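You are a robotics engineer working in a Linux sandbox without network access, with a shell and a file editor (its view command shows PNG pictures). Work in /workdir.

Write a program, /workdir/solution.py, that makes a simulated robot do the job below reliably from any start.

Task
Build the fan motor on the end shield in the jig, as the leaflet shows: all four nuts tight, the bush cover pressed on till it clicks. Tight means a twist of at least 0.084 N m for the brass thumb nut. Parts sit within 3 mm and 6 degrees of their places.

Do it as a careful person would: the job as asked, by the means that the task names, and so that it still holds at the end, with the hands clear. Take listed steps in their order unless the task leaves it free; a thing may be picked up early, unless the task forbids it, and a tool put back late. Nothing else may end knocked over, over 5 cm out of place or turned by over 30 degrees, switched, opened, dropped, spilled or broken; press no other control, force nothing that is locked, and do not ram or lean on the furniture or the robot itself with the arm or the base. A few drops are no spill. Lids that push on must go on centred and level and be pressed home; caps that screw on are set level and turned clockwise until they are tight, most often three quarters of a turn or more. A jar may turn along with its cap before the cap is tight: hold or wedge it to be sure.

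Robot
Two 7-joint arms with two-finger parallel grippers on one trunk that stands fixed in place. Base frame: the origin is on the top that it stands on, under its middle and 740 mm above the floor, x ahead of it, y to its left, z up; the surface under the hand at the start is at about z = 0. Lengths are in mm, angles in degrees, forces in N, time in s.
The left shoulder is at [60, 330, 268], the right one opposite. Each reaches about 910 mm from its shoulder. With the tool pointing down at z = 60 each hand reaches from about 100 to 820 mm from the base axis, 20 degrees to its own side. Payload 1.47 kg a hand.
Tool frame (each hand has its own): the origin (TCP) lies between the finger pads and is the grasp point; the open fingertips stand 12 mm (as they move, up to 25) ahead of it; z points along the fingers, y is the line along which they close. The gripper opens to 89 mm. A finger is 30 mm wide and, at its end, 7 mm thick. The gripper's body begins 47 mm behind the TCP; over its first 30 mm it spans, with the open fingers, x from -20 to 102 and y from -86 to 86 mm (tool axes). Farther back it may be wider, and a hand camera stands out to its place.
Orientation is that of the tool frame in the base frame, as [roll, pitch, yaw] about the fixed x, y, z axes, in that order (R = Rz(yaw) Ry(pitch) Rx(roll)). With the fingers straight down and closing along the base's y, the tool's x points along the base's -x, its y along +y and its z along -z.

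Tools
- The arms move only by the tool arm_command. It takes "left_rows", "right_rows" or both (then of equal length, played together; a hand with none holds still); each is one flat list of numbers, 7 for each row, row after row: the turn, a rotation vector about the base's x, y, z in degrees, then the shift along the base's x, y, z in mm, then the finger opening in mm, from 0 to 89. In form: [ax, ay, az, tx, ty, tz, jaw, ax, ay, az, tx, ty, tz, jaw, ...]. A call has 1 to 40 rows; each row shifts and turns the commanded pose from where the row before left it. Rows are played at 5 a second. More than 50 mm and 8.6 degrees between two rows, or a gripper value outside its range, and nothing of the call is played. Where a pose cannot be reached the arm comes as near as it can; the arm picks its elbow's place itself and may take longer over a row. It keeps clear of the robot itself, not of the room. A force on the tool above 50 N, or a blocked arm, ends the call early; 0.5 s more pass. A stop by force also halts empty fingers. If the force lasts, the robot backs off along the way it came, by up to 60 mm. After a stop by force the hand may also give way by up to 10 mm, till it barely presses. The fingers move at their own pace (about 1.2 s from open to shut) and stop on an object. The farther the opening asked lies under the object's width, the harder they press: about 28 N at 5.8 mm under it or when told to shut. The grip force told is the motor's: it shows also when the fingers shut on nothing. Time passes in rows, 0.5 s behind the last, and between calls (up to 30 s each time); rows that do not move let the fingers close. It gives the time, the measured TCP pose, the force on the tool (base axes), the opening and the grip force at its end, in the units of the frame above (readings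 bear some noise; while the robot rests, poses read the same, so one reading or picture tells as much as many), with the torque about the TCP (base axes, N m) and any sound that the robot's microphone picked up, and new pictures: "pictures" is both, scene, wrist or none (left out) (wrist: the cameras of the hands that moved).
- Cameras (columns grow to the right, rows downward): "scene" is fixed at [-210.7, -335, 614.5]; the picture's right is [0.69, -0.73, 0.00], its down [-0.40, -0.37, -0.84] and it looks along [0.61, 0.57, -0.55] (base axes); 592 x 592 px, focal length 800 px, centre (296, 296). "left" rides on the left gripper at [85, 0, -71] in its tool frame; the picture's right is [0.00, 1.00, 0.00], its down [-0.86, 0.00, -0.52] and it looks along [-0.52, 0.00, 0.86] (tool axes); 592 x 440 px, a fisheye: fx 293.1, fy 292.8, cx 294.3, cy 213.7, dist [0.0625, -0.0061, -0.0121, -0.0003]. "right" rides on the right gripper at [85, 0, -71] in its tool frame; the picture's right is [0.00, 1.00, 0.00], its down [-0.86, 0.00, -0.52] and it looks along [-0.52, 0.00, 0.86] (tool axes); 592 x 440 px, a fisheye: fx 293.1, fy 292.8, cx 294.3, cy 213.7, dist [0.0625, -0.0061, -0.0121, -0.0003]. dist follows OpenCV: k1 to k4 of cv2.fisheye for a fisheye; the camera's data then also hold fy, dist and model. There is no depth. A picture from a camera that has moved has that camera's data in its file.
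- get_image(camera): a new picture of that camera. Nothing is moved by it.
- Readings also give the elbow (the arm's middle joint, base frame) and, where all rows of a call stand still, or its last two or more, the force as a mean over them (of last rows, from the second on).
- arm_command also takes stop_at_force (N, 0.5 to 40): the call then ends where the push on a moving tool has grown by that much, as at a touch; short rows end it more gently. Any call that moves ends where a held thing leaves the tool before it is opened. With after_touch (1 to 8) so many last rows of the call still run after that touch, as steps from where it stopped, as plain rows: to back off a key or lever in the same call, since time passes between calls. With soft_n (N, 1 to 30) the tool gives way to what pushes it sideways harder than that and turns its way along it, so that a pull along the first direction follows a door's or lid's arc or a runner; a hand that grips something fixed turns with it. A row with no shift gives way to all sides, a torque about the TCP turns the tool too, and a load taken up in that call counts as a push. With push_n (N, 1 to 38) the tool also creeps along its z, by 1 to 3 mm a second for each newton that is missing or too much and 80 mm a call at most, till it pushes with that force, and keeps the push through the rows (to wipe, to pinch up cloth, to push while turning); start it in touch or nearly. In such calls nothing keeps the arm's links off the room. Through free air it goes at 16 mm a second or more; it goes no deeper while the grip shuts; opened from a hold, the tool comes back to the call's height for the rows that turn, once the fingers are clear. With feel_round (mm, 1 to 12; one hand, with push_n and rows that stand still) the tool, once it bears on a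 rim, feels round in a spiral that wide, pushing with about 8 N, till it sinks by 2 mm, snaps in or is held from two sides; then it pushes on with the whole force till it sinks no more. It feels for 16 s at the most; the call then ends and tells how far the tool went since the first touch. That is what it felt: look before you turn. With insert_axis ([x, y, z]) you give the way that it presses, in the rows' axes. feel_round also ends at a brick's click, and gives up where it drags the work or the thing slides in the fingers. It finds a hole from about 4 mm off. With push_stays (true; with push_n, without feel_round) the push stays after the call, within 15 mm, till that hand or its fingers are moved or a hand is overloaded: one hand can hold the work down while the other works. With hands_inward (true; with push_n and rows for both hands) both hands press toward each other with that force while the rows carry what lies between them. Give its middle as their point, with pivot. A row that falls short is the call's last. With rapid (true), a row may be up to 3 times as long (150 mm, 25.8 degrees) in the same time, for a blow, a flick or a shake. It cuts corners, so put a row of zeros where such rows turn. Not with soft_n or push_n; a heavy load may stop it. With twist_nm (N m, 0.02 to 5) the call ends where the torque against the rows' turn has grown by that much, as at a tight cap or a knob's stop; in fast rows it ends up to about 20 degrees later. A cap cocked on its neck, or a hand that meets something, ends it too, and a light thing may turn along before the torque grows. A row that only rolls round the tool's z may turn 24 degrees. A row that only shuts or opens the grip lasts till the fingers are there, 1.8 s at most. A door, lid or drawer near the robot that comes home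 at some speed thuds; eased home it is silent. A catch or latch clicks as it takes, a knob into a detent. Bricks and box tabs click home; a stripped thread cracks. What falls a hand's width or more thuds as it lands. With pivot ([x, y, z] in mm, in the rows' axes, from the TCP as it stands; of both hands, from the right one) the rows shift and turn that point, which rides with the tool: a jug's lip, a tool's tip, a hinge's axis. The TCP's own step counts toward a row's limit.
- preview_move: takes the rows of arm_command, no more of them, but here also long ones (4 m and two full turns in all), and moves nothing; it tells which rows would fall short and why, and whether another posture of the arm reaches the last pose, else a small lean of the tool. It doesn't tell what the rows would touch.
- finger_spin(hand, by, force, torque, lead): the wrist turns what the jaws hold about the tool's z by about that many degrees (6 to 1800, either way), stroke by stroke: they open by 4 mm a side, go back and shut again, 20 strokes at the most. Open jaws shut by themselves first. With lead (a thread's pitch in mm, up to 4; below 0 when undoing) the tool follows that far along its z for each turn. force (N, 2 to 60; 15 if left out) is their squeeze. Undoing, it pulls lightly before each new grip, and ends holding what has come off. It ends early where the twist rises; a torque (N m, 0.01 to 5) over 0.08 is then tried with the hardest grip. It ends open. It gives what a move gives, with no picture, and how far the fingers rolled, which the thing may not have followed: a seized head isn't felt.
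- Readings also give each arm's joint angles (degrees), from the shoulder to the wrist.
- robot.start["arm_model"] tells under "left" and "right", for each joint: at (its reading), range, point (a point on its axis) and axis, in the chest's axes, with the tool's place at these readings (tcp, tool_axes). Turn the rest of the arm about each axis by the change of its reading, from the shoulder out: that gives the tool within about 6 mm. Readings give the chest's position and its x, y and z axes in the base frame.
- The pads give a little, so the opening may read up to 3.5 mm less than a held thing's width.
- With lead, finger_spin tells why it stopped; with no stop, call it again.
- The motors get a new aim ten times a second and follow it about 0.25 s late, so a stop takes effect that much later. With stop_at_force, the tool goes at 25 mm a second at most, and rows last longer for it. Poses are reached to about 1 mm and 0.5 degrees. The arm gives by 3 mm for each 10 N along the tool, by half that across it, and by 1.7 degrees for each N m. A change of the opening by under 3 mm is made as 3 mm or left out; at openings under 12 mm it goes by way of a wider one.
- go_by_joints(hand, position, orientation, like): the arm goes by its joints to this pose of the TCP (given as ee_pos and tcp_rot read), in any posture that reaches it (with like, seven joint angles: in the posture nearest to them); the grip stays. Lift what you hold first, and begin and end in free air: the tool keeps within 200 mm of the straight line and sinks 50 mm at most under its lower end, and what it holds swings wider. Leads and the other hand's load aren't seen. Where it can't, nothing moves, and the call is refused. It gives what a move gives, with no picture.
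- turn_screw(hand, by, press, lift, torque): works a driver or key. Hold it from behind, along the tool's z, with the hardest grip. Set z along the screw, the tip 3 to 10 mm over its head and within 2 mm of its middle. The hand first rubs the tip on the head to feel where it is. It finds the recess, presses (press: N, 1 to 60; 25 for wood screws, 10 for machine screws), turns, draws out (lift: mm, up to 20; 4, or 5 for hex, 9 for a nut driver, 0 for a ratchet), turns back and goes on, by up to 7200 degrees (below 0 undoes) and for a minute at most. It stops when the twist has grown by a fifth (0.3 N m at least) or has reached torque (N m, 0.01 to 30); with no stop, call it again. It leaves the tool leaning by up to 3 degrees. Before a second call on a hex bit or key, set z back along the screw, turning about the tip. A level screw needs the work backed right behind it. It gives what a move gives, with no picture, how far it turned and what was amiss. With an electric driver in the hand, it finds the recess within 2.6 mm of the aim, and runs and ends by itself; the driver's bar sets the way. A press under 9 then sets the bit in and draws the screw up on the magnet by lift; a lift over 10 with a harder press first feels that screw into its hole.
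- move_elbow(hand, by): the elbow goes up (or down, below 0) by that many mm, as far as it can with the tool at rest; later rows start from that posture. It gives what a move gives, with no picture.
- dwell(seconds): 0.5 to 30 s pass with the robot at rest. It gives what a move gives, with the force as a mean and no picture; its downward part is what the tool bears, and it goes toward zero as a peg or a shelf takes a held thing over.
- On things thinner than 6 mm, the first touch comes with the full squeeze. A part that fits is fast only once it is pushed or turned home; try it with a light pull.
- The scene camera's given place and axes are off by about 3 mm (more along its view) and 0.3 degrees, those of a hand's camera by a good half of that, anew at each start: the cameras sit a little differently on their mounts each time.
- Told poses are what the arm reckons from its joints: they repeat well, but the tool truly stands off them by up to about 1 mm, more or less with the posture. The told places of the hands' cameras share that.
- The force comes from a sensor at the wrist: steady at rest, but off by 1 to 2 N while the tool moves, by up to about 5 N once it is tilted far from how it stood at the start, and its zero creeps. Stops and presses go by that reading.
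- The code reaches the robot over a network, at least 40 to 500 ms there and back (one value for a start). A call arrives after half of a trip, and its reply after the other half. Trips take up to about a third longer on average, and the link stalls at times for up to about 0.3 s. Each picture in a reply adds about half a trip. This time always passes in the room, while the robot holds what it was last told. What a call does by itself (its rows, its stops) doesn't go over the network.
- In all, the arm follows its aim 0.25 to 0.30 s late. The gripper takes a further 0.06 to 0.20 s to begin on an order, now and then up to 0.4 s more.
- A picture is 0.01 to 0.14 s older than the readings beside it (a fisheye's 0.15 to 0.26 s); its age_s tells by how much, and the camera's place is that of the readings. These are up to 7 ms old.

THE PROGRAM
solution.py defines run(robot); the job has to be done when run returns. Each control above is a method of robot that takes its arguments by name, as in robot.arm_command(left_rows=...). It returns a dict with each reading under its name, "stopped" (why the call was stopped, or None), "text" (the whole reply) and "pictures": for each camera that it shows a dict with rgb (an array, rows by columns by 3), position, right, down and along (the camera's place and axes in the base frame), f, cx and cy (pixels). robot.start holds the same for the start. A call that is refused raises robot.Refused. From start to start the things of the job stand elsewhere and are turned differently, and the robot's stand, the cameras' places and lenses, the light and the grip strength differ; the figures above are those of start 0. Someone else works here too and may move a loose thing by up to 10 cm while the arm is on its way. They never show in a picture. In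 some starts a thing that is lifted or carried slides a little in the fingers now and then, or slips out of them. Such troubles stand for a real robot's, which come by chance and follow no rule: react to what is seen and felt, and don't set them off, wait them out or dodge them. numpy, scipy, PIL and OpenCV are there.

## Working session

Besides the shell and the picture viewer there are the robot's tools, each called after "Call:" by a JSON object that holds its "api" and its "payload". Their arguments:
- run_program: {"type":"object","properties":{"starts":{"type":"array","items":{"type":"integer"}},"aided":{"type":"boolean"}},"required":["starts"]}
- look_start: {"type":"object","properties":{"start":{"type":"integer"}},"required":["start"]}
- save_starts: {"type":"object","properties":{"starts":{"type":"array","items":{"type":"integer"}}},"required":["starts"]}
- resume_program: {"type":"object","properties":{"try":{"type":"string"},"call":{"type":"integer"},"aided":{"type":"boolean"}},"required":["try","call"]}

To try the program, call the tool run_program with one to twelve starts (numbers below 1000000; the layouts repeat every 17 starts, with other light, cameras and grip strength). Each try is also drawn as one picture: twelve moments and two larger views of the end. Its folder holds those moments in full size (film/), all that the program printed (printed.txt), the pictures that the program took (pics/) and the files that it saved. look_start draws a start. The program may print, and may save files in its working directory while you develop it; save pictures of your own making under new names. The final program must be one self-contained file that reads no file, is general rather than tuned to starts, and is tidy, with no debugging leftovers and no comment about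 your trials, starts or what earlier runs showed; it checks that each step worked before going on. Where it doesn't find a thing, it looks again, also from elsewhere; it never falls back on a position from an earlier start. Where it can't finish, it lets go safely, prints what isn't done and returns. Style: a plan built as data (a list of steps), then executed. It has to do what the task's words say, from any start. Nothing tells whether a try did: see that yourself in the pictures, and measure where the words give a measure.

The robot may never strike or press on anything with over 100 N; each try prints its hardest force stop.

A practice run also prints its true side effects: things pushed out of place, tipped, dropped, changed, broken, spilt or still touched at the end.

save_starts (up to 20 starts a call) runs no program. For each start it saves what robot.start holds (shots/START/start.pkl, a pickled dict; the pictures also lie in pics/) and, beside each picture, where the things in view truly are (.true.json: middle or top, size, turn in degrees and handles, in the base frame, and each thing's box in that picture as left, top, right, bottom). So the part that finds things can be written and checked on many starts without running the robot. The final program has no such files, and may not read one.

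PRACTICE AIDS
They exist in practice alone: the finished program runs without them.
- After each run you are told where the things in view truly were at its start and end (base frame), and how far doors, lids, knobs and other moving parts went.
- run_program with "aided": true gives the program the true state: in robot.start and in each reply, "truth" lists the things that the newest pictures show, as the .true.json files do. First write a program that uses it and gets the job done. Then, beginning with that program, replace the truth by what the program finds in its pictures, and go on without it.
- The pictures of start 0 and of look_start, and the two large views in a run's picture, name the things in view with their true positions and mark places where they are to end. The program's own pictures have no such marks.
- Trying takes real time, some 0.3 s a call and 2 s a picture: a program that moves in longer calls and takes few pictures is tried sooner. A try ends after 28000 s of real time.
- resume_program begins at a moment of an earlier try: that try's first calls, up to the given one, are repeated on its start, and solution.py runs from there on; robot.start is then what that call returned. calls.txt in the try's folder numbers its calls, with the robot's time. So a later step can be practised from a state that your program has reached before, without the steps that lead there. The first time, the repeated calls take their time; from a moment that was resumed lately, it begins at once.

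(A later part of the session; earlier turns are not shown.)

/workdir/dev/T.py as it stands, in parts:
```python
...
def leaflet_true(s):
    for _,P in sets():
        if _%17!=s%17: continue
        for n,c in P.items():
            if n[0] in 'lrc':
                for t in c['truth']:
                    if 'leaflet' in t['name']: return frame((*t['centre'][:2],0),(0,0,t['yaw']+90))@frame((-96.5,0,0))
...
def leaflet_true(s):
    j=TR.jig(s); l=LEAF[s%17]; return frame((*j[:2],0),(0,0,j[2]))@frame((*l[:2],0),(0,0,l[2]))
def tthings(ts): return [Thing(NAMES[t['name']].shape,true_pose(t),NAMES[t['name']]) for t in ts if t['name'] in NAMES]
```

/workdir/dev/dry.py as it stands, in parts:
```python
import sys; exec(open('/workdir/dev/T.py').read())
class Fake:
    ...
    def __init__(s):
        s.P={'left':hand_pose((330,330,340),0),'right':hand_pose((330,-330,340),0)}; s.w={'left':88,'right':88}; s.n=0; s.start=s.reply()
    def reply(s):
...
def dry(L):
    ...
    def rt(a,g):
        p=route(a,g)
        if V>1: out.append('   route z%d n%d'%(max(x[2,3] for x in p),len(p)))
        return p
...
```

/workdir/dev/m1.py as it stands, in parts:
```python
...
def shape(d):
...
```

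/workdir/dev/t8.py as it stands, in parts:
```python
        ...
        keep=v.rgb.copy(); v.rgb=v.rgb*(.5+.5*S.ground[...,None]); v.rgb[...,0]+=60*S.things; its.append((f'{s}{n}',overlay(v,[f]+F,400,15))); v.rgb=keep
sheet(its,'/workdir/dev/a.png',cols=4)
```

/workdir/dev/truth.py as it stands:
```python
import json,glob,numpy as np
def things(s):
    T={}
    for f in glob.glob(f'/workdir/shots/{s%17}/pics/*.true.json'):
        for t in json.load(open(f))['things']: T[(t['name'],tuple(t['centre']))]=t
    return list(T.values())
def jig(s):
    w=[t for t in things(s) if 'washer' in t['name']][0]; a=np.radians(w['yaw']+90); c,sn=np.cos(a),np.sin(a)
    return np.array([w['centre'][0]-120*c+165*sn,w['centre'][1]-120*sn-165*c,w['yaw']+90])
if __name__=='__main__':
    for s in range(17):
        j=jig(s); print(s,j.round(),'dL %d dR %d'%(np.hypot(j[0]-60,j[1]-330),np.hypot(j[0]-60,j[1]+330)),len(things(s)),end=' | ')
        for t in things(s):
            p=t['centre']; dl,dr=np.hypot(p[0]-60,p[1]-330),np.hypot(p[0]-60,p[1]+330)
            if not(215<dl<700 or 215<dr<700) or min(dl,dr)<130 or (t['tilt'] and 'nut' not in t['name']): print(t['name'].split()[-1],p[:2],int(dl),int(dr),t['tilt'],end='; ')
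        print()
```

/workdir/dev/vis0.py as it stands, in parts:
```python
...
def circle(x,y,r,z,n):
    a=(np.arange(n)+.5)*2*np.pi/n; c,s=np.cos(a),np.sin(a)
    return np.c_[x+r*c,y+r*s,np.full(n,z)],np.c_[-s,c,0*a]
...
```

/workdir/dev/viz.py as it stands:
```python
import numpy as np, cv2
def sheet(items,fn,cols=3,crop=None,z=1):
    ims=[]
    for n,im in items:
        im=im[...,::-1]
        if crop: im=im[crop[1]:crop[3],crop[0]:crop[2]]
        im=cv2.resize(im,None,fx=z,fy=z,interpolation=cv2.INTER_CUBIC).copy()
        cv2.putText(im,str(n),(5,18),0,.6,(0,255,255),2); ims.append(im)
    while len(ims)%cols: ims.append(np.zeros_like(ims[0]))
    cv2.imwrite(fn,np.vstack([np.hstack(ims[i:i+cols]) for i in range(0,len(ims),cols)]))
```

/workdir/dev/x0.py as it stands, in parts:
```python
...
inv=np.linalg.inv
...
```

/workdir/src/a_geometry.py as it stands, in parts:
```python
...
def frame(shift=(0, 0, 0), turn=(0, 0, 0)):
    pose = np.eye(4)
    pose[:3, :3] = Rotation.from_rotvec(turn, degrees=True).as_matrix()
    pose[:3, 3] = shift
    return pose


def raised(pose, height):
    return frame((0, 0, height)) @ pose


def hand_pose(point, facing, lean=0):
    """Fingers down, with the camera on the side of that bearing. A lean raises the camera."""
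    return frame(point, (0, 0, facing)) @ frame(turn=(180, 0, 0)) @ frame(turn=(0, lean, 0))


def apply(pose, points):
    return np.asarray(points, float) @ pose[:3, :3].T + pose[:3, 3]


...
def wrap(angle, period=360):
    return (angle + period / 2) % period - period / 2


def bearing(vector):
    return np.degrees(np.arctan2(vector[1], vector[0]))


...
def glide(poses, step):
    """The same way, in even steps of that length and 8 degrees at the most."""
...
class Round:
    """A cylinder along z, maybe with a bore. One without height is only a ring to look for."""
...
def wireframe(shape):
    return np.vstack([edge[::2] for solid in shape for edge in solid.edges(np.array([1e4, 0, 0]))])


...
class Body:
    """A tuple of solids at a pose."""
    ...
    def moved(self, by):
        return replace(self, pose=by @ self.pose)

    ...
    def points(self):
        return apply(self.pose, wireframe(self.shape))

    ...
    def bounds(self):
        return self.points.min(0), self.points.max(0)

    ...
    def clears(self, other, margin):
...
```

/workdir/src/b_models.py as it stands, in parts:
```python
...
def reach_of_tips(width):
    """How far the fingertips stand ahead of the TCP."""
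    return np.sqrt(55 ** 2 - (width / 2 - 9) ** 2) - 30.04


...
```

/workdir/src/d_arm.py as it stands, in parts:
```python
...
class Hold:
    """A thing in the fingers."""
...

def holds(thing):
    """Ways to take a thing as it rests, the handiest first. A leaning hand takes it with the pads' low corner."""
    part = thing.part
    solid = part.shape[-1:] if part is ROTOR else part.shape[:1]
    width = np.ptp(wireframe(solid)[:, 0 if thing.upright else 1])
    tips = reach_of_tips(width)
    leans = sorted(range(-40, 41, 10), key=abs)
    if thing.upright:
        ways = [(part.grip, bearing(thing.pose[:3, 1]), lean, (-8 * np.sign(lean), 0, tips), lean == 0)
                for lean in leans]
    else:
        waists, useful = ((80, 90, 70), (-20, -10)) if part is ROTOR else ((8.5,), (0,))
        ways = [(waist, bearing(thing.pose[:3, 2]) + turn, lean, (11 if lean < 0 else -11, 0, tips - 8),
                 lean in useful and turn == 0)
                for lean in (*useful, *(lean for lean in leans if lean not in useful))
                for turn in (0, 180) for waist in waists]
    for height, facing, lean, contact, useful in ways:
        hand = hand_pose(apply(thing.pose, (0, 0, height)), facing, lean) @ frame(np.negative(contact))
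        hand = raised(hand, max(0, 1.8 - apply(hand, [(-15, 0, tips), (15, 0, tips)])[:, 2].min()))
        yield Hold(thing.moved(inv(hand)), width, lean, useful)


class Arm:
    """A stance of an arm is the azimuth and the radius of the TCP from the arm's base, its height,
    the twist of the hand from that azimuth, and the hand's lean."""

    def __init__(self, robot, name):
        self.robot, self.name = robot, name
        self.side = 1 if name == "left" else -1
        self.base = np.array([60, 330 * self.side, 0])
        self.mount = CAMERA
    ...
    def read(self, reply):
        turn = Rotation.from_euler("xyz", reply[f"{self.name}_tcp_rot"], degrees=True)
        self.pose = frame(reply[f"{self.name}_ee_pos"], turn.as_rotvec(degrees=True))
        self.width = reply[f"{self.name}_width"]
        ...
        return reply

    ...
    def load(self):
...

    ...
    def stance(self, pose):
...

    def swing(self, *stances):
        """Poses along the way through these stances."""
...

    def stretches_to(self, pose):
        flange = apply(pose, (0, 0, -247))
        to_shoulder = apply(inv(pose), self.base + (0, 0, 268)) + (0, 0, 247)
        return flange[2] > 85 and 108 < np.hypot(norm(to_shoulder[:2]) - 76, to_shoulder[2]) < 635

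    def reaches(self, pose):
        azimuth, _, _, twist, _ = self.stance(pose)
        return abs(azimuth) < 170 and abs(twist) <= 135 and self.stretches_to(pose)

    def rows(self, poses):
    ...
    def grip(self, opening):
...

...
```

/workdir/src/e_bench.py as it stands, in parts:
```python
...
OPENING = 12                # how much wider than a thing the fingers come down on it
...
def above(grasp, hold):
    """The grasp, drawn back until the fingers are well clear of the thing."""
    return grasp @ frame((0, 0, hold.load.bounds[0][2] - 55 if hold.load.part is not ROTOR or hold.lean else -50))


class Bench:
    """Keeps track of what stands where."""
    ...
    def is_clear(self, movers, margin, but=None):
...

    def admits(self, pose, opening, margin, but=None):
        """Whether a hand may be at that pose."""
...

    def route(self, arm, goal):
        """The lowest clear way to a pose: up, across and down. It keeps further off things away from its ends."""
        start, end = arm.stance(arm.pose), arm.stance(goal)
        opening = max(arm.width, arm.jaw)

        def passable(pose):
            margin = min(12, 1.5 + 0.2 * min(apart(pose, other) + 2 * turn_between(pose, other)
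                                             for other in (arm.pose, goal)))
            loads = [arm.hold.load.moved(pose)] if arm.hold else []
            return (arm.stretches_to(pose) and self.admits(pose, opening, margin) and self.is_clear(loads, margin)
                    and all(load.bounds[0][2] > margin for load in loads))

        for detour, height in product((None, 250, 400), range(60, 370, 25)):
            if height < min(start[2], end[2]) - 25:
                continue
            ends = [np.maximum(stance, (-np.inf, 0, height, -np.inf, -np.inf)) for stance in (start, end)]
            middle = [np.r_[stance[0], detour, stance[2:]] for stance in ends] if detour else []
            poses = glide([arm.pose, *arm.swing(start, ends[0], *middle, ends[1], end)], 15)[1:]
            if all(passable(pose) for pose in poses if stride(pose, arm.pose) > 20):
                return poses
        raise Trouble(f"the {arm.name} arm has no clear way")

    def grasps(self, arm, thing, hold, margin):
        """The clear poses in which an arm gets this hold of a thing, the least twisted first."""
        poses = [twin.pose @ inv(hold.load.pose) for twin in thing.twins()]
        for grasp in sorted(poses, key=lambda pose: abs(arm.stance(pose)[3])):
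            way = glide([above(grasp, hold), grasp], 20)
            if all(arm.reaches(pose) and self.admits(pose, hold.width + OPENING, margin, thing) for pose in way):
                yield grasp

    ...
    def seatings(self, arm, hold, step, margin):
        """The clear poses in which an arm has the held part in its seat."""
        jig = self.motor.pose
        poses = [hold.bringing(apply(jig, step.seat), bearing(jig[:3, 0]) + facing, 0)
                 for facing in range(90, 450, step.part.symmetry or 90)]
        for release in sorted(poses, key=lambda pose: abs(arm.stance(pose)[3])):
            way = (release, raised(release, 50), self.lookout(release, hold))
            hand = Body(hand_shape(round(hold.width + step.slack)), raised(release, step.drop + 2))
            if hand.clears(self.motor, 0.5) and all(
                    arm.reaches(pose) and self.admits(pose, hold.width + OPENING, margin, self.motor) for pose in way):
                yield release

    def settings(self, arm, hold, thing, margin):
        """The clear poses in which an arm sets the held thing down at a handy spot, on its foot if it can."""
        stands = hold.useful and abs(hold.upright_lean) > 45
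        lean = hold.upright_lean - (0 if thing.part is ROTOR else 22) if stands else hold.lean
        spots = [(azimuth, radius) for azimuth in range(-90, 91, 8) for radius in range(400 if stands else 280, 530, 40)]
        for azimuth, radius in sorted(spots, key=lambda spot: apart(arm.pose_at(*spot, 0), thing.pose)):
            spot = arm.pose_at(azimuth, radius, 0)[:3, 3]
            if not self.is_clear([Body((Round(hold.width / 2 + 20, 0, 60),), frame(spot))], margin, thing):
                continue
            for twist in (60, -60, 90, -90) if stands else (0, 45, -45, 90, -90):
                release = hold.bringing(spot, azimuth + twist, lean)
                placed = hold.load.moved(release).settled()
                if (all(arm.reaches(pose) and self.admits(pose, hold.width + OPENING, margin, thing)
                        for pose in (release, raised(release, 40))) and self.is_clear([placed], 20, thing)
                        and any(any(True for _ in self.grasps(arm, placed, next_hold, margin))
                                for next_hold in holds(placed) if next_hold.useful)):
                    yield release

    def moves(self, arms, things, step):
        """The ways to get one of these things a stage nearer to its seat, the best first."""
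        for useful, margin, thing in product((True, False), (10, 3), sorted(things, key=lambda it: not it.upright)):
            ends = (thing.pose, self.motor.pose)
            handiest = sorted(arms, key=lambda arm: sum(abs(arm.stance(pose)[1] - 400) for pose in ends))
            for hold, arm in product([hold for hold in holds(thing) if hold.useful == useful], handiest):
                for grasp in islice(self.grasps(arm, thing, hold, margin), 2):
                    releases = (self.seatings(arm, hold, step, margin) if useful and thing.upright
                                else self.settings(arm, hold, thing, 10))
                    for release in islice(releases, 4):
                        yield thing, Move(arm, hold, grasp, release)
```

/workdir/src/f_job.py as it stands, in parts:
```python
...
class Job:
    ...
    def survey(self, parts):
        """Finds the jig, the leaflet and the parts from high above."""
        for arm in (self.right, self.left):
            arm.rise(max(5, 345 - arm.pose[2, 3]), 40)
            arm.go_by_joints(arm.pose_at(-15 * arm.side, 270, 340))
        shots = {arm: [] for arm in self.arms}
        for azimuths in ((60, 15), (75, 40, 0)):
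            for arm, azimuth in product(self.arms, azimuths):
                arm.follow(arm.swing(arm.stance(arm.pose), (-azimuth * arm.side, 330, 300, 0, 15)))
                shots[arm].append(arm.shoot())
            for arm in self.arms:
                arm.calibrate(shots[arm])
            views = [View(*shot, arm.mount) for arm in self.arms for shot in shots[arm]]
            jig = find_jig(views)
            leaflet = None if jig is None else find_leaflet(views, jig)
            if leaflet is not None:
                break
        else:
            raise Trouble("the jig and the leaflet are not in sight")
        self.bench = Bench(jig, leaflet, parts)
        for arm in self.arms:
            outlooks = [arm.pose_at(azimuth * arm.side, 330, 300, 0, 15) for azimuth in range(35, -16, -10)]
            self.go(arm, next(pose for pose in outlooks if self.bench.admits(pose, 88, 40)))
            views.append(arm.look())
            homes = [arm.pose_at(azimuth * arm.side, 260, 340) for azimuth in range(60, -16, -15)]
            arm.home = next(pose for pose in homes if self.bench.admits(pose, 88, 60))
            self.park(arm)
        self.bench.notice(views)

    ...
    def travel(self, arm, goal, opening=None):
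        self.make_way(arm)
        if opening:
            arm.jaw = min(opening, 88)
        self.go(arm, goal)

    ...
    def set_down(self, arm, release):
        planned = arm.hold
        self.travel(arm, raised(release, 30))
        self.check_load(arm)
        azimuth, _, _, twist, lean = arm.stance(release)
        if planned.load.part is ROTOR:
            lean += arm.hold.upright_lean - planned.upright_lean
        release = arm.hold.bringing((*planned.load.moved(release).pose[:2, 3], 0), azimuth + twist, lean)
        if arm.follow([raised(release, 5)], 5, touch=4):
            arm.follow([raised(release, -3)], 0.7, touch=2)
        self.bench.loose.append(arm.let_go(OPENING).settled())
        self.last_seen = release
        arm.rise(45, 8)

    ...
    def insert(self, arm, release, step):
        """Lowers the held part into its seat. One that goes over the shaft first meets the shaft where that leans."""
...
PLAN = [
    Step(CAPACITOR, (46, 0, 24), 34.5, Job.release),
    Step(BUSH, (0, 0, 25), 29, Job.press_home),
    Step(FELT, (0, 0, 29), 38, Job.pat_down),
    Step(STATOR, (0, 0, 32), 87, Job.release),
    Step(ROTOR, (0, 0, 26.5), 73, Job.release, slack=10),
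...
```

```bash
cd /workdir; sed -i 's/108 < np.hypot/104 < np.hypot/' src/d_arm.py; export OMP_NUM_THREADS=1; (timeout 550 python3 dev/dry.py 0 1 2 3 4 5 6 7 8 > dev/o1.txt 2>&1 &  timeout 550 python3 dev/dry.py 9 10 11 12 13 14 15 16 > dev/o2.txt 2>&1; wait); cat dev/o1.txt dev/o2.txt
```

```text
L0 homes 59 -59 | cpu 3 rows 1222
L1 homes 29 -59 | rotor r SHIFT [85, 584, 105, -93, -30]>[87, 520, 105, 89, -30] | !! nut: the left arm has no clear way | cpu 5 rows 1345
L2 homes 45 -59 | rotor l SHIFT [-26, 312, 35, 117, -20]>[-33, 228, 35, 60, -20] | rotor l use [-31, 233, 35, -122, -20]>[-24, 391, 75, -62, 70] | front l SHIFT [-81, 328, 35, 43, -30]>[-74, 363, 35, 45, -30] | cpu 3 rows 1519
L3 homes 59 -59 | !! nut: the right arm has no clear way | cpu 3 rows 1079
Traceback (most recent call last):
  File "/workdir/dev/dry.py", line 54, in <module>
    for L in map(int,sys.argv[1:]): dry(L)
                                    ~~~^^^
  File "/workdir/dev/dry.py", line 26, in dry
    a.home=next(p for p in [a.pose_at(az*a.side,260,340) for az in range(60,-16,-15)] if b.admits(p,88,60)); job.park(a)
           ~~~~^^^^^^^^^^^^^^^^^^^^^^^^^^^^^^^^^^^^^^^^^^^^^^^^^^^^^^^^^^^^^^^^^^^^^^^^^^^^^^^^^^^^^^^^^^^^
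StopIteration
L9 homes 45 -59 | !! rotor: the rotor is out of reach | !! felt ring: the felt ring is out of reach | cpu 7 rows 1276
L10 homes 59 -59 | rotor r SHIFT [47, 547, 35, 135, -20]>[38, 391, 35, 53, -20] | rotor r use [38, 390, 35, -127, -20]>[44, 431, 75, 62, 70] | !! nut: the right arm has no clear way | cpu 4 rows 1346
Traceback (most recent call last):
  File "/workdir/dev/dry.py", line 54, in <module>
    for L in map(int,sys.argv[1:]): dry(L)
                                    ~~~^^^
  File "/workdir/dev/dry.py", line 26, in dry
    a.home=next(p for p in [a.pose_at(az*a.side,260,340) for az in range(60,-16,-15)] if b.admits(p,88,60)); job.park(a)
           ~~~~^^^^^^^^^^^^^^^^^^^^^^^^^^^^^^^^^^^^^^^^^^^^^^^^^^^^^^^^^^^^^^^^^^^^^^^^^^^^^^^^^^^^^^^^^^^^
StopIteration
```

```bash
cd /workdir; python3 - <<'EOF'
p='src/f_job.py'; s=open(p).read()
s=s.replace("range(35, -16, -10)","range(35, -36, -10)").replace("range(60, -16, -15)","range(60, -46, -15)").replace("admits(pose, 88, 60))","admits(pose, 88, 40))")
open(p,'w').write(s)
p='dev/dry.py'; s=open(p).read()
s=s.replace("range(60,-16,-15)] if b.admits(p,88,60)","range(60,-46,-15)] if b.admits(p,88,40)")
s=s.replace("        p=route(a,g)\n","""        try: p=route(a,g)
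        except Trouble: out.append(f'route {a.stance(a.pose).round()} {a.stance(g).round()} hold {bool(a.hold)} w {a.width:.0f} {a.jaw:.0f} {a.pose[:3,3].round()} {g[:3,3].round()}'); raise
""")
open(p,'w').write(s)
EOF
export OMP_NUM_THREADS=1; (timeout 550 python3 dev/dry.py 1 3 4 5 6 7 8 > dev/o1.txt 2>&1 &  timeout 550 python3 dev/dry.py 10 11 12 13 14 15 16 > dev/o2.txt 2>&1; wait); cat dev/o1.txt dev/o2.txt; python3 -c "
import sys; sys.path.insert(0,'dev')
import truth as T
for L in (2,4,9,10):
  print(L,T.jig(L),[t for t in T.things(L) if 'rotor' in t['name']])
"
```

```text
L1 homes 29 -59 | rotor r SHIFT [85, 584, 105, -93, -30]>[87, 520, 105, 89, -30] | route [-75. 697.  68.   6.   0.] [-83. 520.  58.  91.  68.] hold True w 13 0 [ 237. -344.   68.] [ 121. -187.   58.] | !! nut: the left arm has no clear way | cpu 6 rows 1345
L3 homes 59 -59 | route [ 87. 480.  70. -91.  68.] [ 86. 480.  72.  -0.  -0.] hold False w 25 25 [ 82. 150.  70.] [ 93. 149.  72.] | !! nut: the right arm has no clear way | cpu 3 rows 1079
Traceback (most recent call last):
  File "/workdir/dev/dry.py", line 55, in <module>
    for L in map(int,sys.argv[1:]): dry(L)
                                    ~~~^^^
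  File "/workdir/dev/dry.py", line 26, in dry
    a.home=next(p for p in [a.pose_at(az*a.side,260,340) for az in range(60,-46,-15)] if b.admits(p,88,40)); job.park(a)
                                                                                                             ~~~~~~~~^^^
  File "/workdir/src/f_job.py", line 67, in park
    self.go(arm, arm.home)
    ~~~~~~~^^^^^^^^^^^^^^^
  File "/workdir/src/f_job.py", line 63, in go
    arm.follow(self.bench.route(arm, goal))
               ~~~~~~~~~~~~~~~~^^^^^^^^^^^
  File "/workdir/src/e_bench.py", line 99, in route
    raise Trouble(f"the {arm.name} arm has no clear way")
Trouble: the right arm has no clear way
L10 homes 59 -59 | rotor r SHIFT [47, 547, 35, 135, -20]>[38, 391, 35, 53, -20] | rotor r use [38, 390, 35, -127, -20]>[44, 431, 75, 62, 70] | route [ 88. 445.  68. -25.  -0.] [ 80. 440.  58. -92.  68.] hold True w 13 0 [ 72. 115.  68.] [140. 103.  58.] | !! nut: the right arm has no clear way | cpu 4 rows 1346
Traceback (most recent call last):
  File "/workdir/dev/dry.py", line 55, in <module>
    for L in map(int,sys.argv[1:]): dry(L)
                                    ~~~^^^
  File "/workdir/dev/dry.py", line 26, in dry
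    a.home=next(p for p in [a.pose_at(az*a.side,260,340) for az in range(60,-46,-15)] if b.admits(p,88,40)); job.park(a)
                                                                                                             ~~~~~~~~^^^
  File "/workdir/src/f_job.py", line 67, in park
    self.go(arm, arm.home)
    ~~~~~~~^^^^^^^^^^^^^^^
  File "/workdir/src/f_job.py", line 63, in go
    arm.follow(self.bench.route(arm, goal))
               ~~~~~~~~~~~~~~~~^^^^^^^^^^^
  File "/workdir/src/e_bench.py", line 99, in route
    raise Trouble(f"the {arm.name} arm has no clear way")
Trouble: the right arm has no clear way
2 [300.  64.   0.] [{'name': 'cage rotor', 'centre': [339.0, 226.0, 15.0], 'size': [31.0, 31.0, 99.0], 'yaw': -179.0, 'tilt': 90, 'foot_top_z': [-6.0, 37.0], 'box': [265, 109, 334, 132]}]
4 [328.47456736 187.18019485 -45.        ] [{'name': 'cage rotor', 'centre': [420.0, 327.0, 16.0], 'size': [31.0, 31.0, 99.0], 'yaw': 135.0, 'tilt': 90, 'foot_top_z': [-6.0, 37.0], 'box': [306, 128, 357, 180]}]
9 [300.  64.   0.] [{'name': 'cage rotor', 'centre': [404.0, 268.0, 15.0], 'size': [31.0, 31.0, 99.0], 'yaw': 53.0, 'tilt': 90, 'foot_top_z': [-3.0, 34.0], 'box': [350, 113, 400, 169]}]
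10 [250. 114.   0.] [{'name': 'cage rotor', 'centre': [406.0, 71.0, 15.0], 'size': [31.0, 31.0, 99.0], 'yaw': -88.0, 'tilt': 90, 'foot_top_z': [-3.0, 34.0], 'box': [4, 120, 41, 188]}]
```

```bash
cd /workdir; python3 - <<'EOF'
p='src/d_arm.py'; s=open(p).read()
a=s.index("def holds(thing):"); b=s.index("class Arm:")
s=s[:a]+'''def holds(thing):
    """Ways to take a thing as it rests, the handiest first. A small one is taken with the pads' lower corner."""
    part = thing.part
    bulk = wireframe(part.shape[-1:] if part is ROTOR and thing.upright else part.shape[:1])
    width = np.ptp(bulk[:, 0 if thing.upright else 1])
    tips = reach_of_tips(width)
    leans = sorted(range(-40, 41, 10), key=abs)
    if thing.upright:
        height, facing = part.grip, bearing(thing.pose[:3, 1])
        ways = [(0, lean, (-8 * np.sign(lean), 0, tips), lean == 0) for lean in leans]
    else:
        height, facing = bulk[:, 2].mean(), bearing(thing.pose[:3, 2])
        aside, standing = (0, -20) if part is ROTOR else (11, 0)
        ways = [(turn, lean, (aside if lean < 0 else -aside, 0, tips - 8), (turn, lean) == (0, standing))
                for lean in leans for turn in (0, 180)]
    for turn, lean, contact, useful in ways:
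        hand = hand_pose(apply(thing.pose, (0, 0, height)), facing + turn, lean) @ frame(np.negative(contact))
        hand = raised(hand, max(0, 1.8 - apply(hand, [(-15, 0, tips), (15, 0, tips)])[:, 2].min()))
        yield Hold(thing.moved(inv(hand)), width, lean, useful)


'''+s[b:]
open(p,'w').write(s)

p='src/e_bench.py'; s=open(p).read()
s=s.replace("hold.load.bounds[0][2] - 55 if hold.load.part is not ROTOR or hold.lean else -50))","hold.load.bounds[0][2] - 55))")
s=s.replace('''            ends = [np.maximum(stance, (-np.inf, 0, height, -np.inf, -np.inf)) for stance in (start, end)]
            middle = [np.r_[stance[0], detour, stance[2:]] for stance in ends] if detour else []
            poses = glide([arm.pose, *arm.swing(start, ends[0], *middle, ends[1], end)], 15)[1:]
''','''            tops = [np.r_[stance[:2], max(stance[2], height), stance[3:]] for stance in (start, end)]
            middle = [np.r_[azimuth, detour or radius, z, twist, min(lean, 0) if detour is None else 0]
                      for azimuth, radius, z, twist, lean in tops]
            poses = glide([arm.pose, *arm.swing(start, tops[0], *middle, tops[1], end)], 15)[1:]
''')
s=s.replace("product((None, 250, 400), range(60, 370, 25))","product((None, 0, 250, 400), range(60, 370, 25))")
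s=s.replace('''            if not self.is_clear([Body((Round(hold.width / 2 + 20, 0, 60),), frame(spot))], margin, thing):
                continue
            for twist in (60, -60, 90, -90) if stands else (0, 45, -45, 90, -90):
''','''            patch = Body((Round(hold.width / 2, 0, 150),), frame(spot))
            if not (self.is_clear([patch], 30, thing) and all(patch.clears(body, 60) for body in self.room)):
                continue
            for twist in twists:
''')
s=s.replace('''        spots = [(azimuth''','''        twists = (60, 90) if stands else (120, 90) if hold.upright_lean < -45 else (0, 45, 90)
        spots = [(azimuth''').replace("for twist in twists:","for twist in sorted({*twists, *np.negative(twists)}, key=lambda angle: twists.index(abs(angle))):")
open(p,'w').write(s)
p='src/f_job.py'; s=open(p).read()
s=s.replace('''        if planned.load.part is ROTOR:
            lean += arm.hold.upright_lean - planned.upright_lean
''','')
open(p,'w').write(s)
p='dev/dry.py'; s=open(p).read()
s=s.replace("s.P={'left':hand_pose((330,330,340),0),'right':hand_pose((330,-330,340),0)}","s.P={'left':hand_pose((321,260,340),-15),'right':hand_pose((321,-260,340),15)}")
open(p,'w').write(s)
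EOF
export OMP_NUM_THREADS=1; (timeout 550 python3 dev/dry.py 0 1 2 3 4 5 6 7 8 > dev/o1.txt 2>&1 &  timeout 550 python3 dev/dry.py 9 10 11 12 13 14 15 16 > dev/o2.txt 2>&1; wait); cat dev/o1.txt dev/o2.txt
```

```text
L0 homes 59 -59 | cpu 3 rows 1254
L1 homes 29 -59 | rotor r SHIFT [85, 584, 105, -93, -30]>[85, 520, 105, -89, -30] | cpu 5 rows 1422
L2 homes 45 -59 | rotor l use [-17, 292, 31, -72, -20]>[8, 512, 31, -62, 70] | front l SHIFT [-81, 328, 35, 43, -30]>[-74, 404, 35, 0, -30] | cpu 4 rows 1490
L3 homes 59 -59 | cpu 4 rows 1305
L4 homes 59 14 | rotor l SHIFT [2, 377, 32, 43, 0]>[10, 361, 32, -94, 0] | rotor l use [11, 361, 31, 85, -20]>[16, 392, 31, -62, 70] | cpu 5 rows 1425
L5 homes 59 14 | nut l SHIFT [-80, 307, 30, 110, -20]>[-74, 324, 30, 0, -20] | cpu 5 rows 1264
L6 homes 45 -59 | !! capacitor: the capacitor is out of reach | nut r SHIFT [4, 107, 31, -40, -40]>[6, 291, 31, 0, -40] | bush l SHIFT [-154, 114, 31, 35, -40]>[76, 280, 31, -88, -40] | cpu 5 rows 1442
L7 homes 59 -59 | cpu 3 rows 1396
L8 homes 59 14 | front r SHIFT [81, 607, 35, -69, -10]>[78, 516, 35, 0, -10] | cpu 5 rows 1286
L9 homes 45 -59 | !! rotor: the rotor is out of reach | !! felt ring: the felt ring is out of reach | cpu 6 rows 1322
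L10 homes 59 -59 | rotor l SHIFT [-39, 414, 32, 41, 0]>[-44, 458, 32, -43, 0] | rotor l use [-45, 463, 31, -42, -20]>[-52, 480, 31, 92, 70] | cpu 3 rows 1467
L11 homes 59 14 | cpu 5 rows 1152
L12 homes 45 -59 | stato l SHIFT [22, 143, 36, 37, -10]>[38, 276, 36, 0, -10] | cpu 3 rows 1368
L13 homes 29 -59 | nut l SHIFT [-83, 147, 29, 25, -10]>[-74, 280, 29, 0, -10] | bush l SHIFT [-62, 94, 31, -3, -40]>[-41, 287, 31, 44, -40] | cpu 4 rows 1487
L14 homes 59 14 | !! nut: the nut is out of reach | cpu 4 rows 1115
L15 homes 59 -59 | stato l SHIFT [99, 169, 36, 67, -10]>[86, 276, 36, 0, -10] | cpu 4 rows 1355
L16 homes 59 -59 | route [-60. 260. 340.  -0.   0.] [ 85. 544.  67. -58.   0.] hold False w 64 27 [ 190. -555.  340.] [104. 212.  67.] | !! spacer: the right arm has no clear way | cpu 7 rows 1427
```

```bash
cd /workdir; python3 - <<'EOF'
p='src/f_job.py'; s=open(p).read()
s=s.replace('''        if opening:
            arm.jaw = min(opening, 88)
''','''        if opening and abs(opening - arm.jaw) > 1:
            arm.grip(opening)
''')
open(p,'w').write(s)
p='src/e_bench.py'; s=open(p).read()
s=s.replace("        opening = max(arm.width, arm.jaw)\n","").replace("self.admits(pose, opening, margin) and self.is_clear(loads","self.admits(pose, arm.width, margin) and self.is_clear(loads")
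open(p,'w').write(s)
EOF
cat > dev/plan.py <<'EOF'
import sys; exec(open('/workdir/dev/T.py').read())
ims=[]
for L in map(int,sys.argv[1:]):
    j=TR.jig(L); J=frame((*j[:2],0),(0,0,j[2])); b=Bench(J,leaflet_true(L),[s.part for s in PLAN]); b.loose+=[t for t in tthings(TR.things(L)) if not t.on_post]
    im=np.full((700,1000,3),255,np.uint8); f=lambda p:(int(560-p[1]),int(580-p[0]))
    for B,c in [(x,(150,150,150)) for x in b.room]+[(b.motor,(0,0,200))]+[(t,(200,0,0)) for t in b.loose]:
        for p in B.points: cv2.circle(im,f(p),0,c,-1)
    for t in b.loose: cv2.putText(im,t.part.name[:4],f(t.middle+[12,-12,0]),0,.45,(0,100,0))
    ims.append((L,im))
sheet(ims,'/workdir/dev/a.png',2,z=.9)
EOF
python3 dev/plan.py 6 9 14 13
```

```text
(no output)
```

View /workdir/dev/a.png

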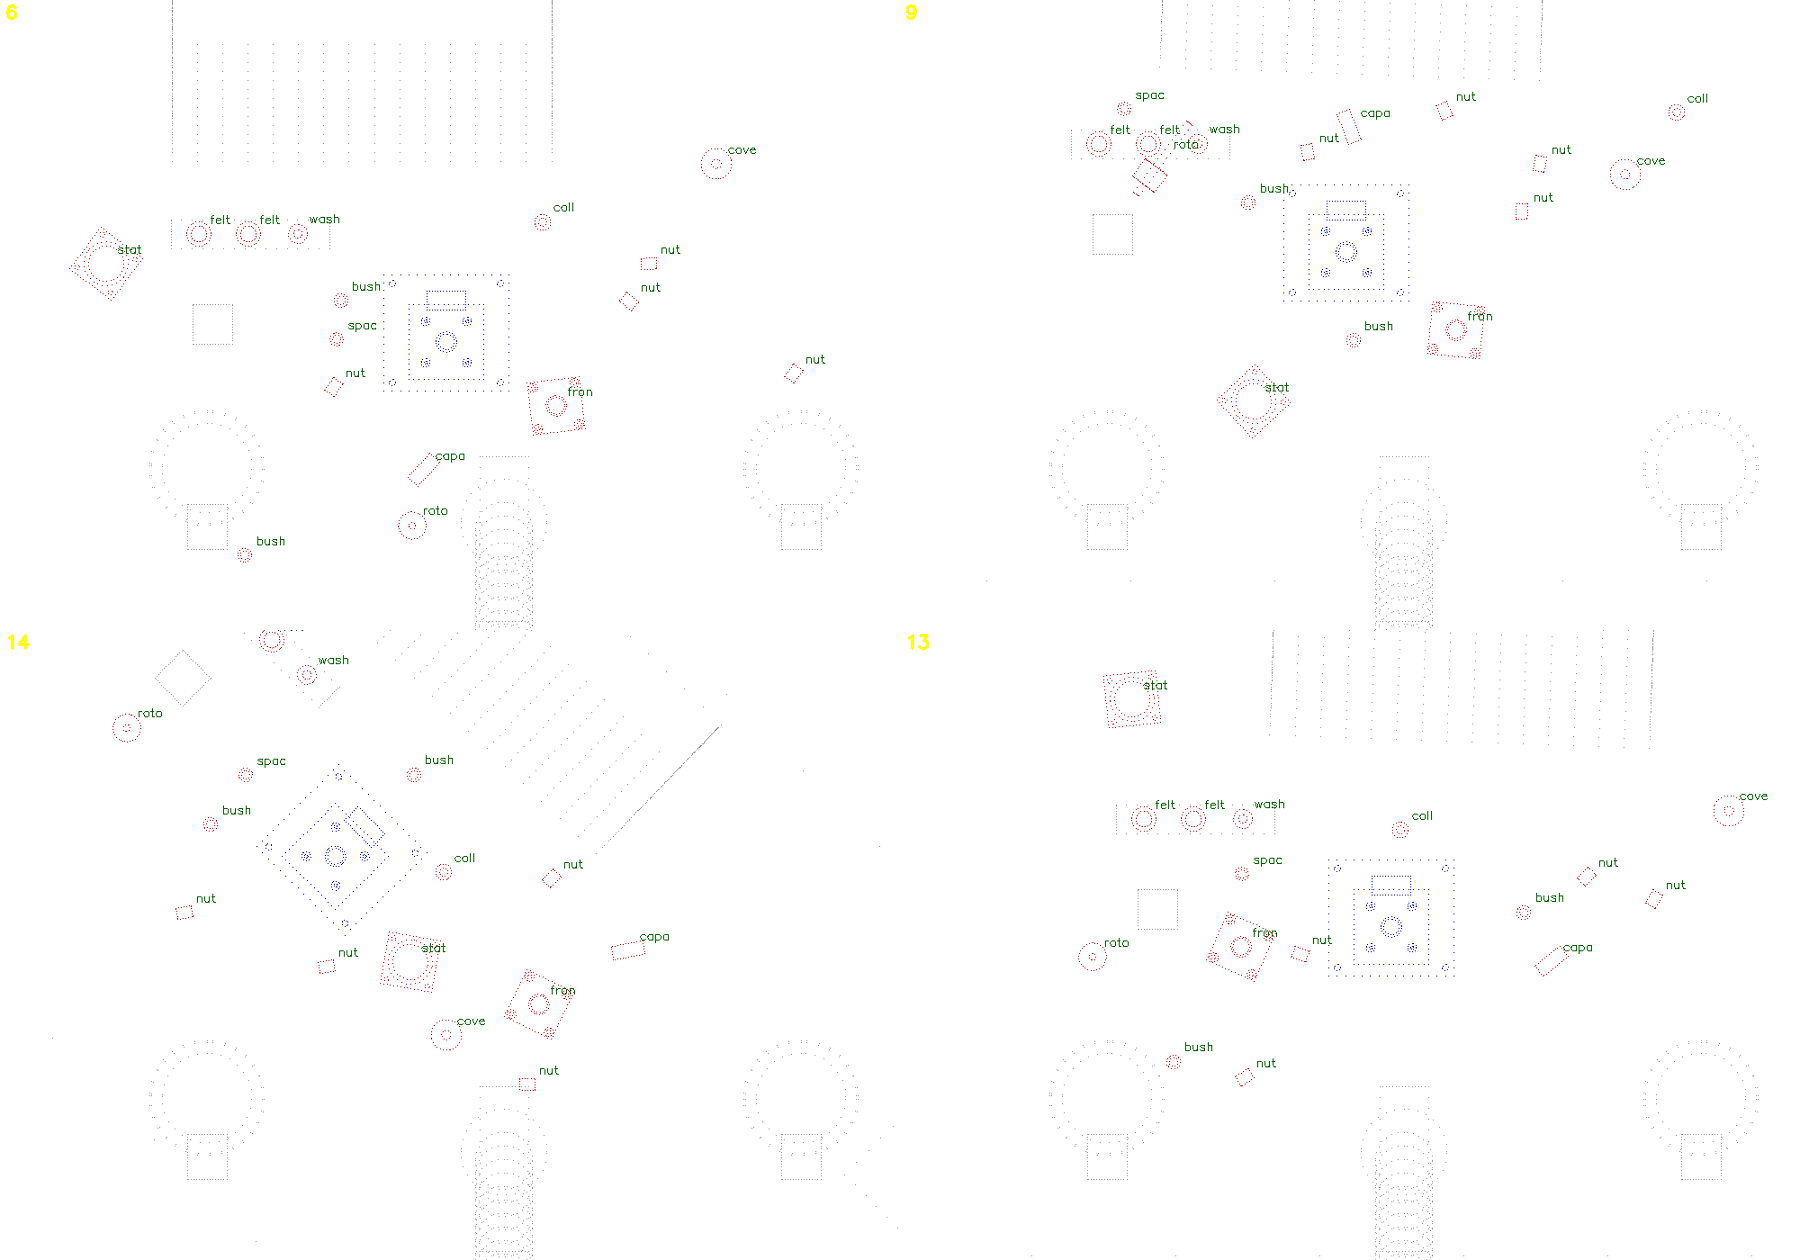

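```bash
cd /workdir; python3 - <<'EOF'
p='src/d_arm.py'; s=open(p).read()
a=s.index("def holds(thing):"); b=s.index("class Arm:")
s=s[:a]+'''def hold_of(thing, turn, lean, aside, depth, useful):
    """The hold with the hand turned so far from the thing's long way, and the thing so far from the
    pads' middle line and their end. The pads stay clear of the bench."""
    part = thing.part
    bulk = wireframe(part.shape[-1:] if part is ROTOR and thing.upright else part.shape[:1])
    height, way = (part.grip + depth, 1) if thing.upright else (bulk[:, 2].mean(), 2)
    hand = hand_pose(apply(thing.pose, (0, 0, height)), bearing(thing.pose[:3, way]) + turn, lean)
    width = np.ptp(apply(inv(hand) @ thing.pose, bulk)[:, 1])
    tips = reach_of_tips(width)
    hand = hand @ frame((-aside, 0, depth - tips))
    lift = max(0, 1.8 - apply(hand, [(-15, 0, tips), (15, 0, tips)])[:, 2].min())
    load = thing.moved(inv(raised(hand, lift)))
    if np.ptp(load.points[:, 1]) < 70 and (useful or lift < 2.5):
        return Hold(load, width, lean, useful)
    return None


def holds(thing, useful):
    """Ways to take a thing as it rests, the handiest first."""
    turns = (0, 180, 90, 270) if not thing.upright else (0, 90) if thing.part.symmetry == 180 else (0,)
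    if not useful:
        leans = sorted(range(-40, 51, 10), key=abs)
        ways = [(turn, lean, aside, 5) for lean in leans for turn in turns for aside in (0, -10.5, 10.5)]
    elif thing.upright:
        ways = [(turn, 0, 0, 0) for turn in turns]
    else:
        ways = [(0, -20, 0, 8) if thing.part is ROTOR else (0, 0, -11, 8)]
    return [hold for way in ways if (hold := hold_of(thing, *way, useful))]


'''+s[b:]
open(p,'w').write(s)
p='src/e_bench.py'; s=open(p).read()
s=s.replace("for next_hold in holds(placed) if next_hold.useful)","for next_hold in holds(placed, True))")
s=s.replace("[hold for hold in holds(thing) if hold.useful == useful]","holds(thing, useful)")
s=s.replace('''                 for facing in range(90, 450, step.part.symmetry or 90)]
        for release in sorted(poses, key=lambda pose: abs(arm.stance(pose)[3])):
''','''                 for facing in range(0, 360, 90)]
        for release in sorted(poses, key=lambda pose: abs(arm.stance(pose)[3])):
            if abs(wrap(bearing((inv(jig) @ release @ hold.load.pose)[:3, 0]), step.part.symmetry or 1)) > 10:
                continue
''')
open(p,'w').write(s)
EOF
export OMP_NUM_THREADS=1; (timeout 550 python3 dev/dry.py 0 1 2 3 4 5 6 7 8 > dev/o1.txt 2>&1 &  timeout 550 python3 dev/dry.py 9 10 11 12 13 14 15 16 > dev/o2.txt 2>&1; wait); cat dev/o1.txt dev/o2.txt
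```

```text
L0 homes 59 -59 | cpu 3 rows 1270
L1 homes 29 -59 | rotor l SHIFT [-58, 99, 104, 5, -20]>[-42, 287, 104, 0, -20] | cpu 6 rows 1487
L2 homes 45 -59 | rotor l use [-17, 292, 31, -72, -20]>[8, 512, 31, -62, 70] | front l SHIFT [-80, 337, 30, 42, -20]>[-72, 411, 30, 43, -20] | cpu 4 rows 1512
L3 homes 59 -59 | cpu 4 rows 1322
L4 homes 59 14 | rotor l SHIFT [2, 377, 35, 43, 0]>[10, 361, 35, -94, 0] | rotor l use [11, 361, 31, 85, -20]>[16, 392, 31, -62, 70] | cpu 6 rows 1443
L5 homes 59 14 | nut l SHIFT [-79, 306, 30, 109, -20]>[-74, 325, 30, 0, -20] | cpu 5 rows 1282
L6 homes 45 -59 | nut r SHIFT [4, 106, 31, -40, -30]>[5, 284, 31, 121, -30] | route [ 66. 405. 170.  24.  -0.] [101. 618.  66. 110. -10.] hold False w 27 27 [223.  41. 170.] [-54. 278.  66.] | !! bush: the right arm has no clear way | cpu 5 rows 1365
L7 homes 59 -59 | cpu 4 rows 1413
L8 homes 59 14 | front r SHIFT [80, 609, 34, -68, -10]>[78, 523, 34, 0, -10] | cpu 5 rows 1301
L9 homes 45 -59 | rotor l SHIFT [-7, 319, 35, -30, 0]>[22, 295, 35, 0, 0] | rotor l use [22, 311, 31, 0, -20]>[28, 392, 31, 62, 70] | cpu 4 rows 1614
L10 homes 59 -59 | rotor l SHIFT [-39, 414, 35, 41, 0]>[-44, 458, 35, -43, 0] | rotor l use [-45, 463, 31, -42, -20]>[-52, 480, 31, 92, 70] | cpu 3 rows 1482
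L11 homes 59 14 | cpu 5 rows 1168
L12 homes 45 -59 | stato l SHIFT [24, 148, 35, 35, -10]>[38, 283, 35, 0, -10] | cpu 3 rows 1385
L13 homes 29 -59 | nut r SHIFT [87, 508, 27, -55, 0]>[85, 474, 27, -44, 0] | bush l SHIFT [-62, 91, 30, -3, -20]>[-74, 287, 30, 0, -20] | cpu 5 rows 1456
L14 homes 59 14 | route [-22. 290. 170. -23.   0.] [-84. 358.  65.  82. -30.] hold False w 29 29 [328. 220. 170.] [ 96. -26.  65.] | !! nut: the left arm has no clear way | cpu 6 rows 1132
L15 homes 59 -59 | stato l SHIFT [102, 172, 35, 64, -10]>[86, 283, 35, 0, -10] | cpu 4 rows 1371
L16 homes 59 -59 | cpu 5 rows 1535
```

```bash
cd /workdir; python3 - <<'EOF'
p='src/d_arm.py'; s=open(p).read()
s=s.replace('''        return abs(azimuth) < 170 and abs(twist) <= 135 and self.stretches_to(pose)
''','''        behind_post = pose[0, 3] < 50 and pose[1, 3] * self.side < 0
        return abs(azimuth) < 170 and abs(twist) <= 135 and not behind_post and self.stretches_to(pose)
''')
open(p,'w').write(s)
p='src/e_bench.py'; s=open(p).read()
s=s.replace('''            way = glide([above(grasp, hold), grasp], 20)
            if all(arm.reaches(pose) and self.admits(pose, hold.width + OPENING, margin, thing) for pose in way):
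''','''            way = glide([grasp, above(grasp, hold), raised(above(grasp, hold), 75)], 20)
            if all(arm.reaches(pose) and self.admits(pose, hold.width + OPENING, margin, thing) for pose in way):
''')
open(p,'w').write(s)
EOF
export OMP_NUM_THREADS=1; (timeout 550 python3 dev/dry.py 1 6 13 14 > dev/o1.txt 2>&1 &  FLIP=1 timeout 550 python3 dev/dry.py 0 1 2 3 4 5 6 7 8 9 10 11 12 13 14 15 16 > dev/o2.txt 2>&1; wait); cat dev/o1.txt; echo; cat dev/o2.txt
```

```text
L1 homes 29 -59 | rotor l SHIFT [-58, 99, 104, 5, -20]>[-42, 287, 104, 0, -20] | cpu 6 rows 1487
L6 homes 45 -59 | nut r SHIFT [4, 106, 31, -40, -30]>[5, 284, 31, 121, -30] | bush l SHIFT [-154, 111, 30, 35, -20]>[77, 280, 30, -89, -20] | cpu 5 rows 1539
L13 homes 29 -59 | nut r SHIFT [87, 508, 27, -55, 0]>[85, 474, 27, -44, 0] | bush l SHIFT [-62, 91, 30, -3, -20]>[-74, 287, 30, 0, -20] | cpu 5 rows 1456
L14 homes 59 14 | nut l SHIFT [-87, 356, 31, 85, -40]>[-75, 365, 31, 1, -40] | cpu 5 rows 1305

L0 homes 59 -59 | cpu 4 rows 1607
L1 homes 29 -59 | rotor l SHIFT [-58, 99, 104, 5, -20]>[-42, 287, 104, 0, -20] | nut l SHIFT [-75, 686, 27, 6, 0]>[-81, 524, 27, -121, 0] | cpu 7 rows 1752
L2 homes 45 -59 | rotor l use [-17, 292, 31, -72, -20]>[8, 512, 31, -62, 70] | front l SHIFT [-80, 337, 30, 42, -20]>[-72, 411, 30, 43, -20] | nut r SHIFT [27, 460, 27, 28, 0]>[30, 440, 27, 90, 0] | cpu 5 rows 1855
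L3 homes 59 -59 | nut l SHIFT [-4, 333, 27, 90, 0]>[-10, 318, 27, -45, 0] | cpu 5 rows 1579
L4 homes 59 14 | rotor l SHIFT [2, 377, 35, 43, 0]>[10, 361, 35, -94, 0] | rotor l use [11, 361, 31, 85, -20]>[16, 392, 31, -62, 70] | nut r SHIFT [73, 584, 27, 85, 0]>[69, 480, 27, 91, 0] | nut l SHIFT [-6, 314, 27, -7, 0]>[-1, 320, 27, -91, 0] | cpu 8 rows 1759
L5 homes 59 14 | nut l SHIFT [-10, 341, 27, 30, 0]>[-10, 373, 27, 45, 0] | nut l SHIFT [-79, 306, 30, 109, -20]>[-74, 325, 30, 0, -20] | cpu 6 rows 1538
L6 homes 45 -59 | nut r SHIFT [4, 106, 31, -40, -30]>[5, 284, 31, 121, -30] | nut r SHIFT [80, 527, 27, -115, 0]>[77, 520, 27, 91, 0] | bush l SHIFT [-154, 111, 30, 35, -20]>[77, 280, 30, -89, -20] | cpu 5 rows 1795
L7 homes 59 -59 | nut l SHIFT [-19, 370, 27, 49, 0]>[-18, 399, 27, 120, 0] | nut l SHIFT [-41, 636, 27, -74, 0]>[-51, 524, 27, 121, 0] | cpu 5 rows 1846
L8 homes 59 14 | front r SHIFT [80, 609, 34, -68, -10]>[78, 523, 34, 0, -10] | nut r SHIFT [43, 490, 27, 68, 0]>[53, 444, 27, 121, 0] | cpu 6 rows 1582
L9 homes 45 -59 | rotor l SHIFT [-7, 319, 35, -30, 0]>[22, 295, 35, 0, 0] | rotor l use [22, 311, 31, 0, -20]>[28, 392, 31, 62, 70] | nut l SHIFT [-43, 546, 27, -114, 0]>[-51, 524, 27, 121, 0] | nut l SHIFT [-32, 416, 27, 43, 0]>[-43, 484, 27, 121, 0] | nut r SHIFT [28, 383, 27, -40, 0]>[31, 404, 27, -121, 0] | cpu 5 rows 2123
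L10 homes 59 -59 | rotor l SHIFT [-39, 414, 35, 41, 0]>[-44, 458, 35, -43, 0] | rotor l use [-45, 463, 31, -42, -20]>[-52, 480, 31, 92, 70] | nut r SHIFT [89, 435, 27, -26, 0]>[79, 444, 27, -121, 0] | nut l SHIFT [-35, 364, 27, 45, 0]>[-35, 404, 27, 121, 0] | nut r SHIFT [41, 488, 27, -97, 0]>[46, 478, 27, 0, 0] | cpu 5 rows 1962
L11 homes 59 14 | nut l SHIFT [-17, 399, 27, -105, 0]>[-10, 358, 27, 0, 0] | nut l SHIFT [-83, 429, 27, 25, 0]>[-83, 484, 27, 121, 0] | cpu 6 rows 1541
L12 homes 45 -59 | stato l SHIFT [24, 148, 35, 35, -10]>[38, 283, 35, 0, -10] | nut r SHIFT [34, 512, 27, 106, 0]>[39, 484, 27, -121, 0] | cpu 4 rows 1703
L13 homes 29 -59 | nut r SHIFT [87, 508, 27, -55, 0]>[85, 474, 27, -44, 0] | nut l SHIFT [-53, 268, 27, -57, 0]>[-42, 288, 27, 0, 0] | bush l SHIFT [-62, 91, 30, -3, -20]>[-74, 287, 30, 0, -20] | cpu 6 rows 1737
L14 homes 59 14 | nut r SHIFT [49, 369, 27, 88, 0]>[55, 364, 27, -121, 0] | nut l SHIFT [-87, 356, 31, 85, -40]>[-75, 365, 31, 1, -40] | nut l SHIFT [-75, 360, 27, 91, 0]>[-75, 404, 27, 121, 0] | cpu 6 rows 1672
L15 homes 59 -59 | stato l SHIFT [102, 172, 35, 64, -10]>[86, 283, 35, 0, -10] | cpu 4 rows 1612
L16 homes 59 -59 | nut r SHIFT [79, 399, 27, 85, 0]>[78, 400, 27, -90, 0] | cpu 5 rows 1800
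```

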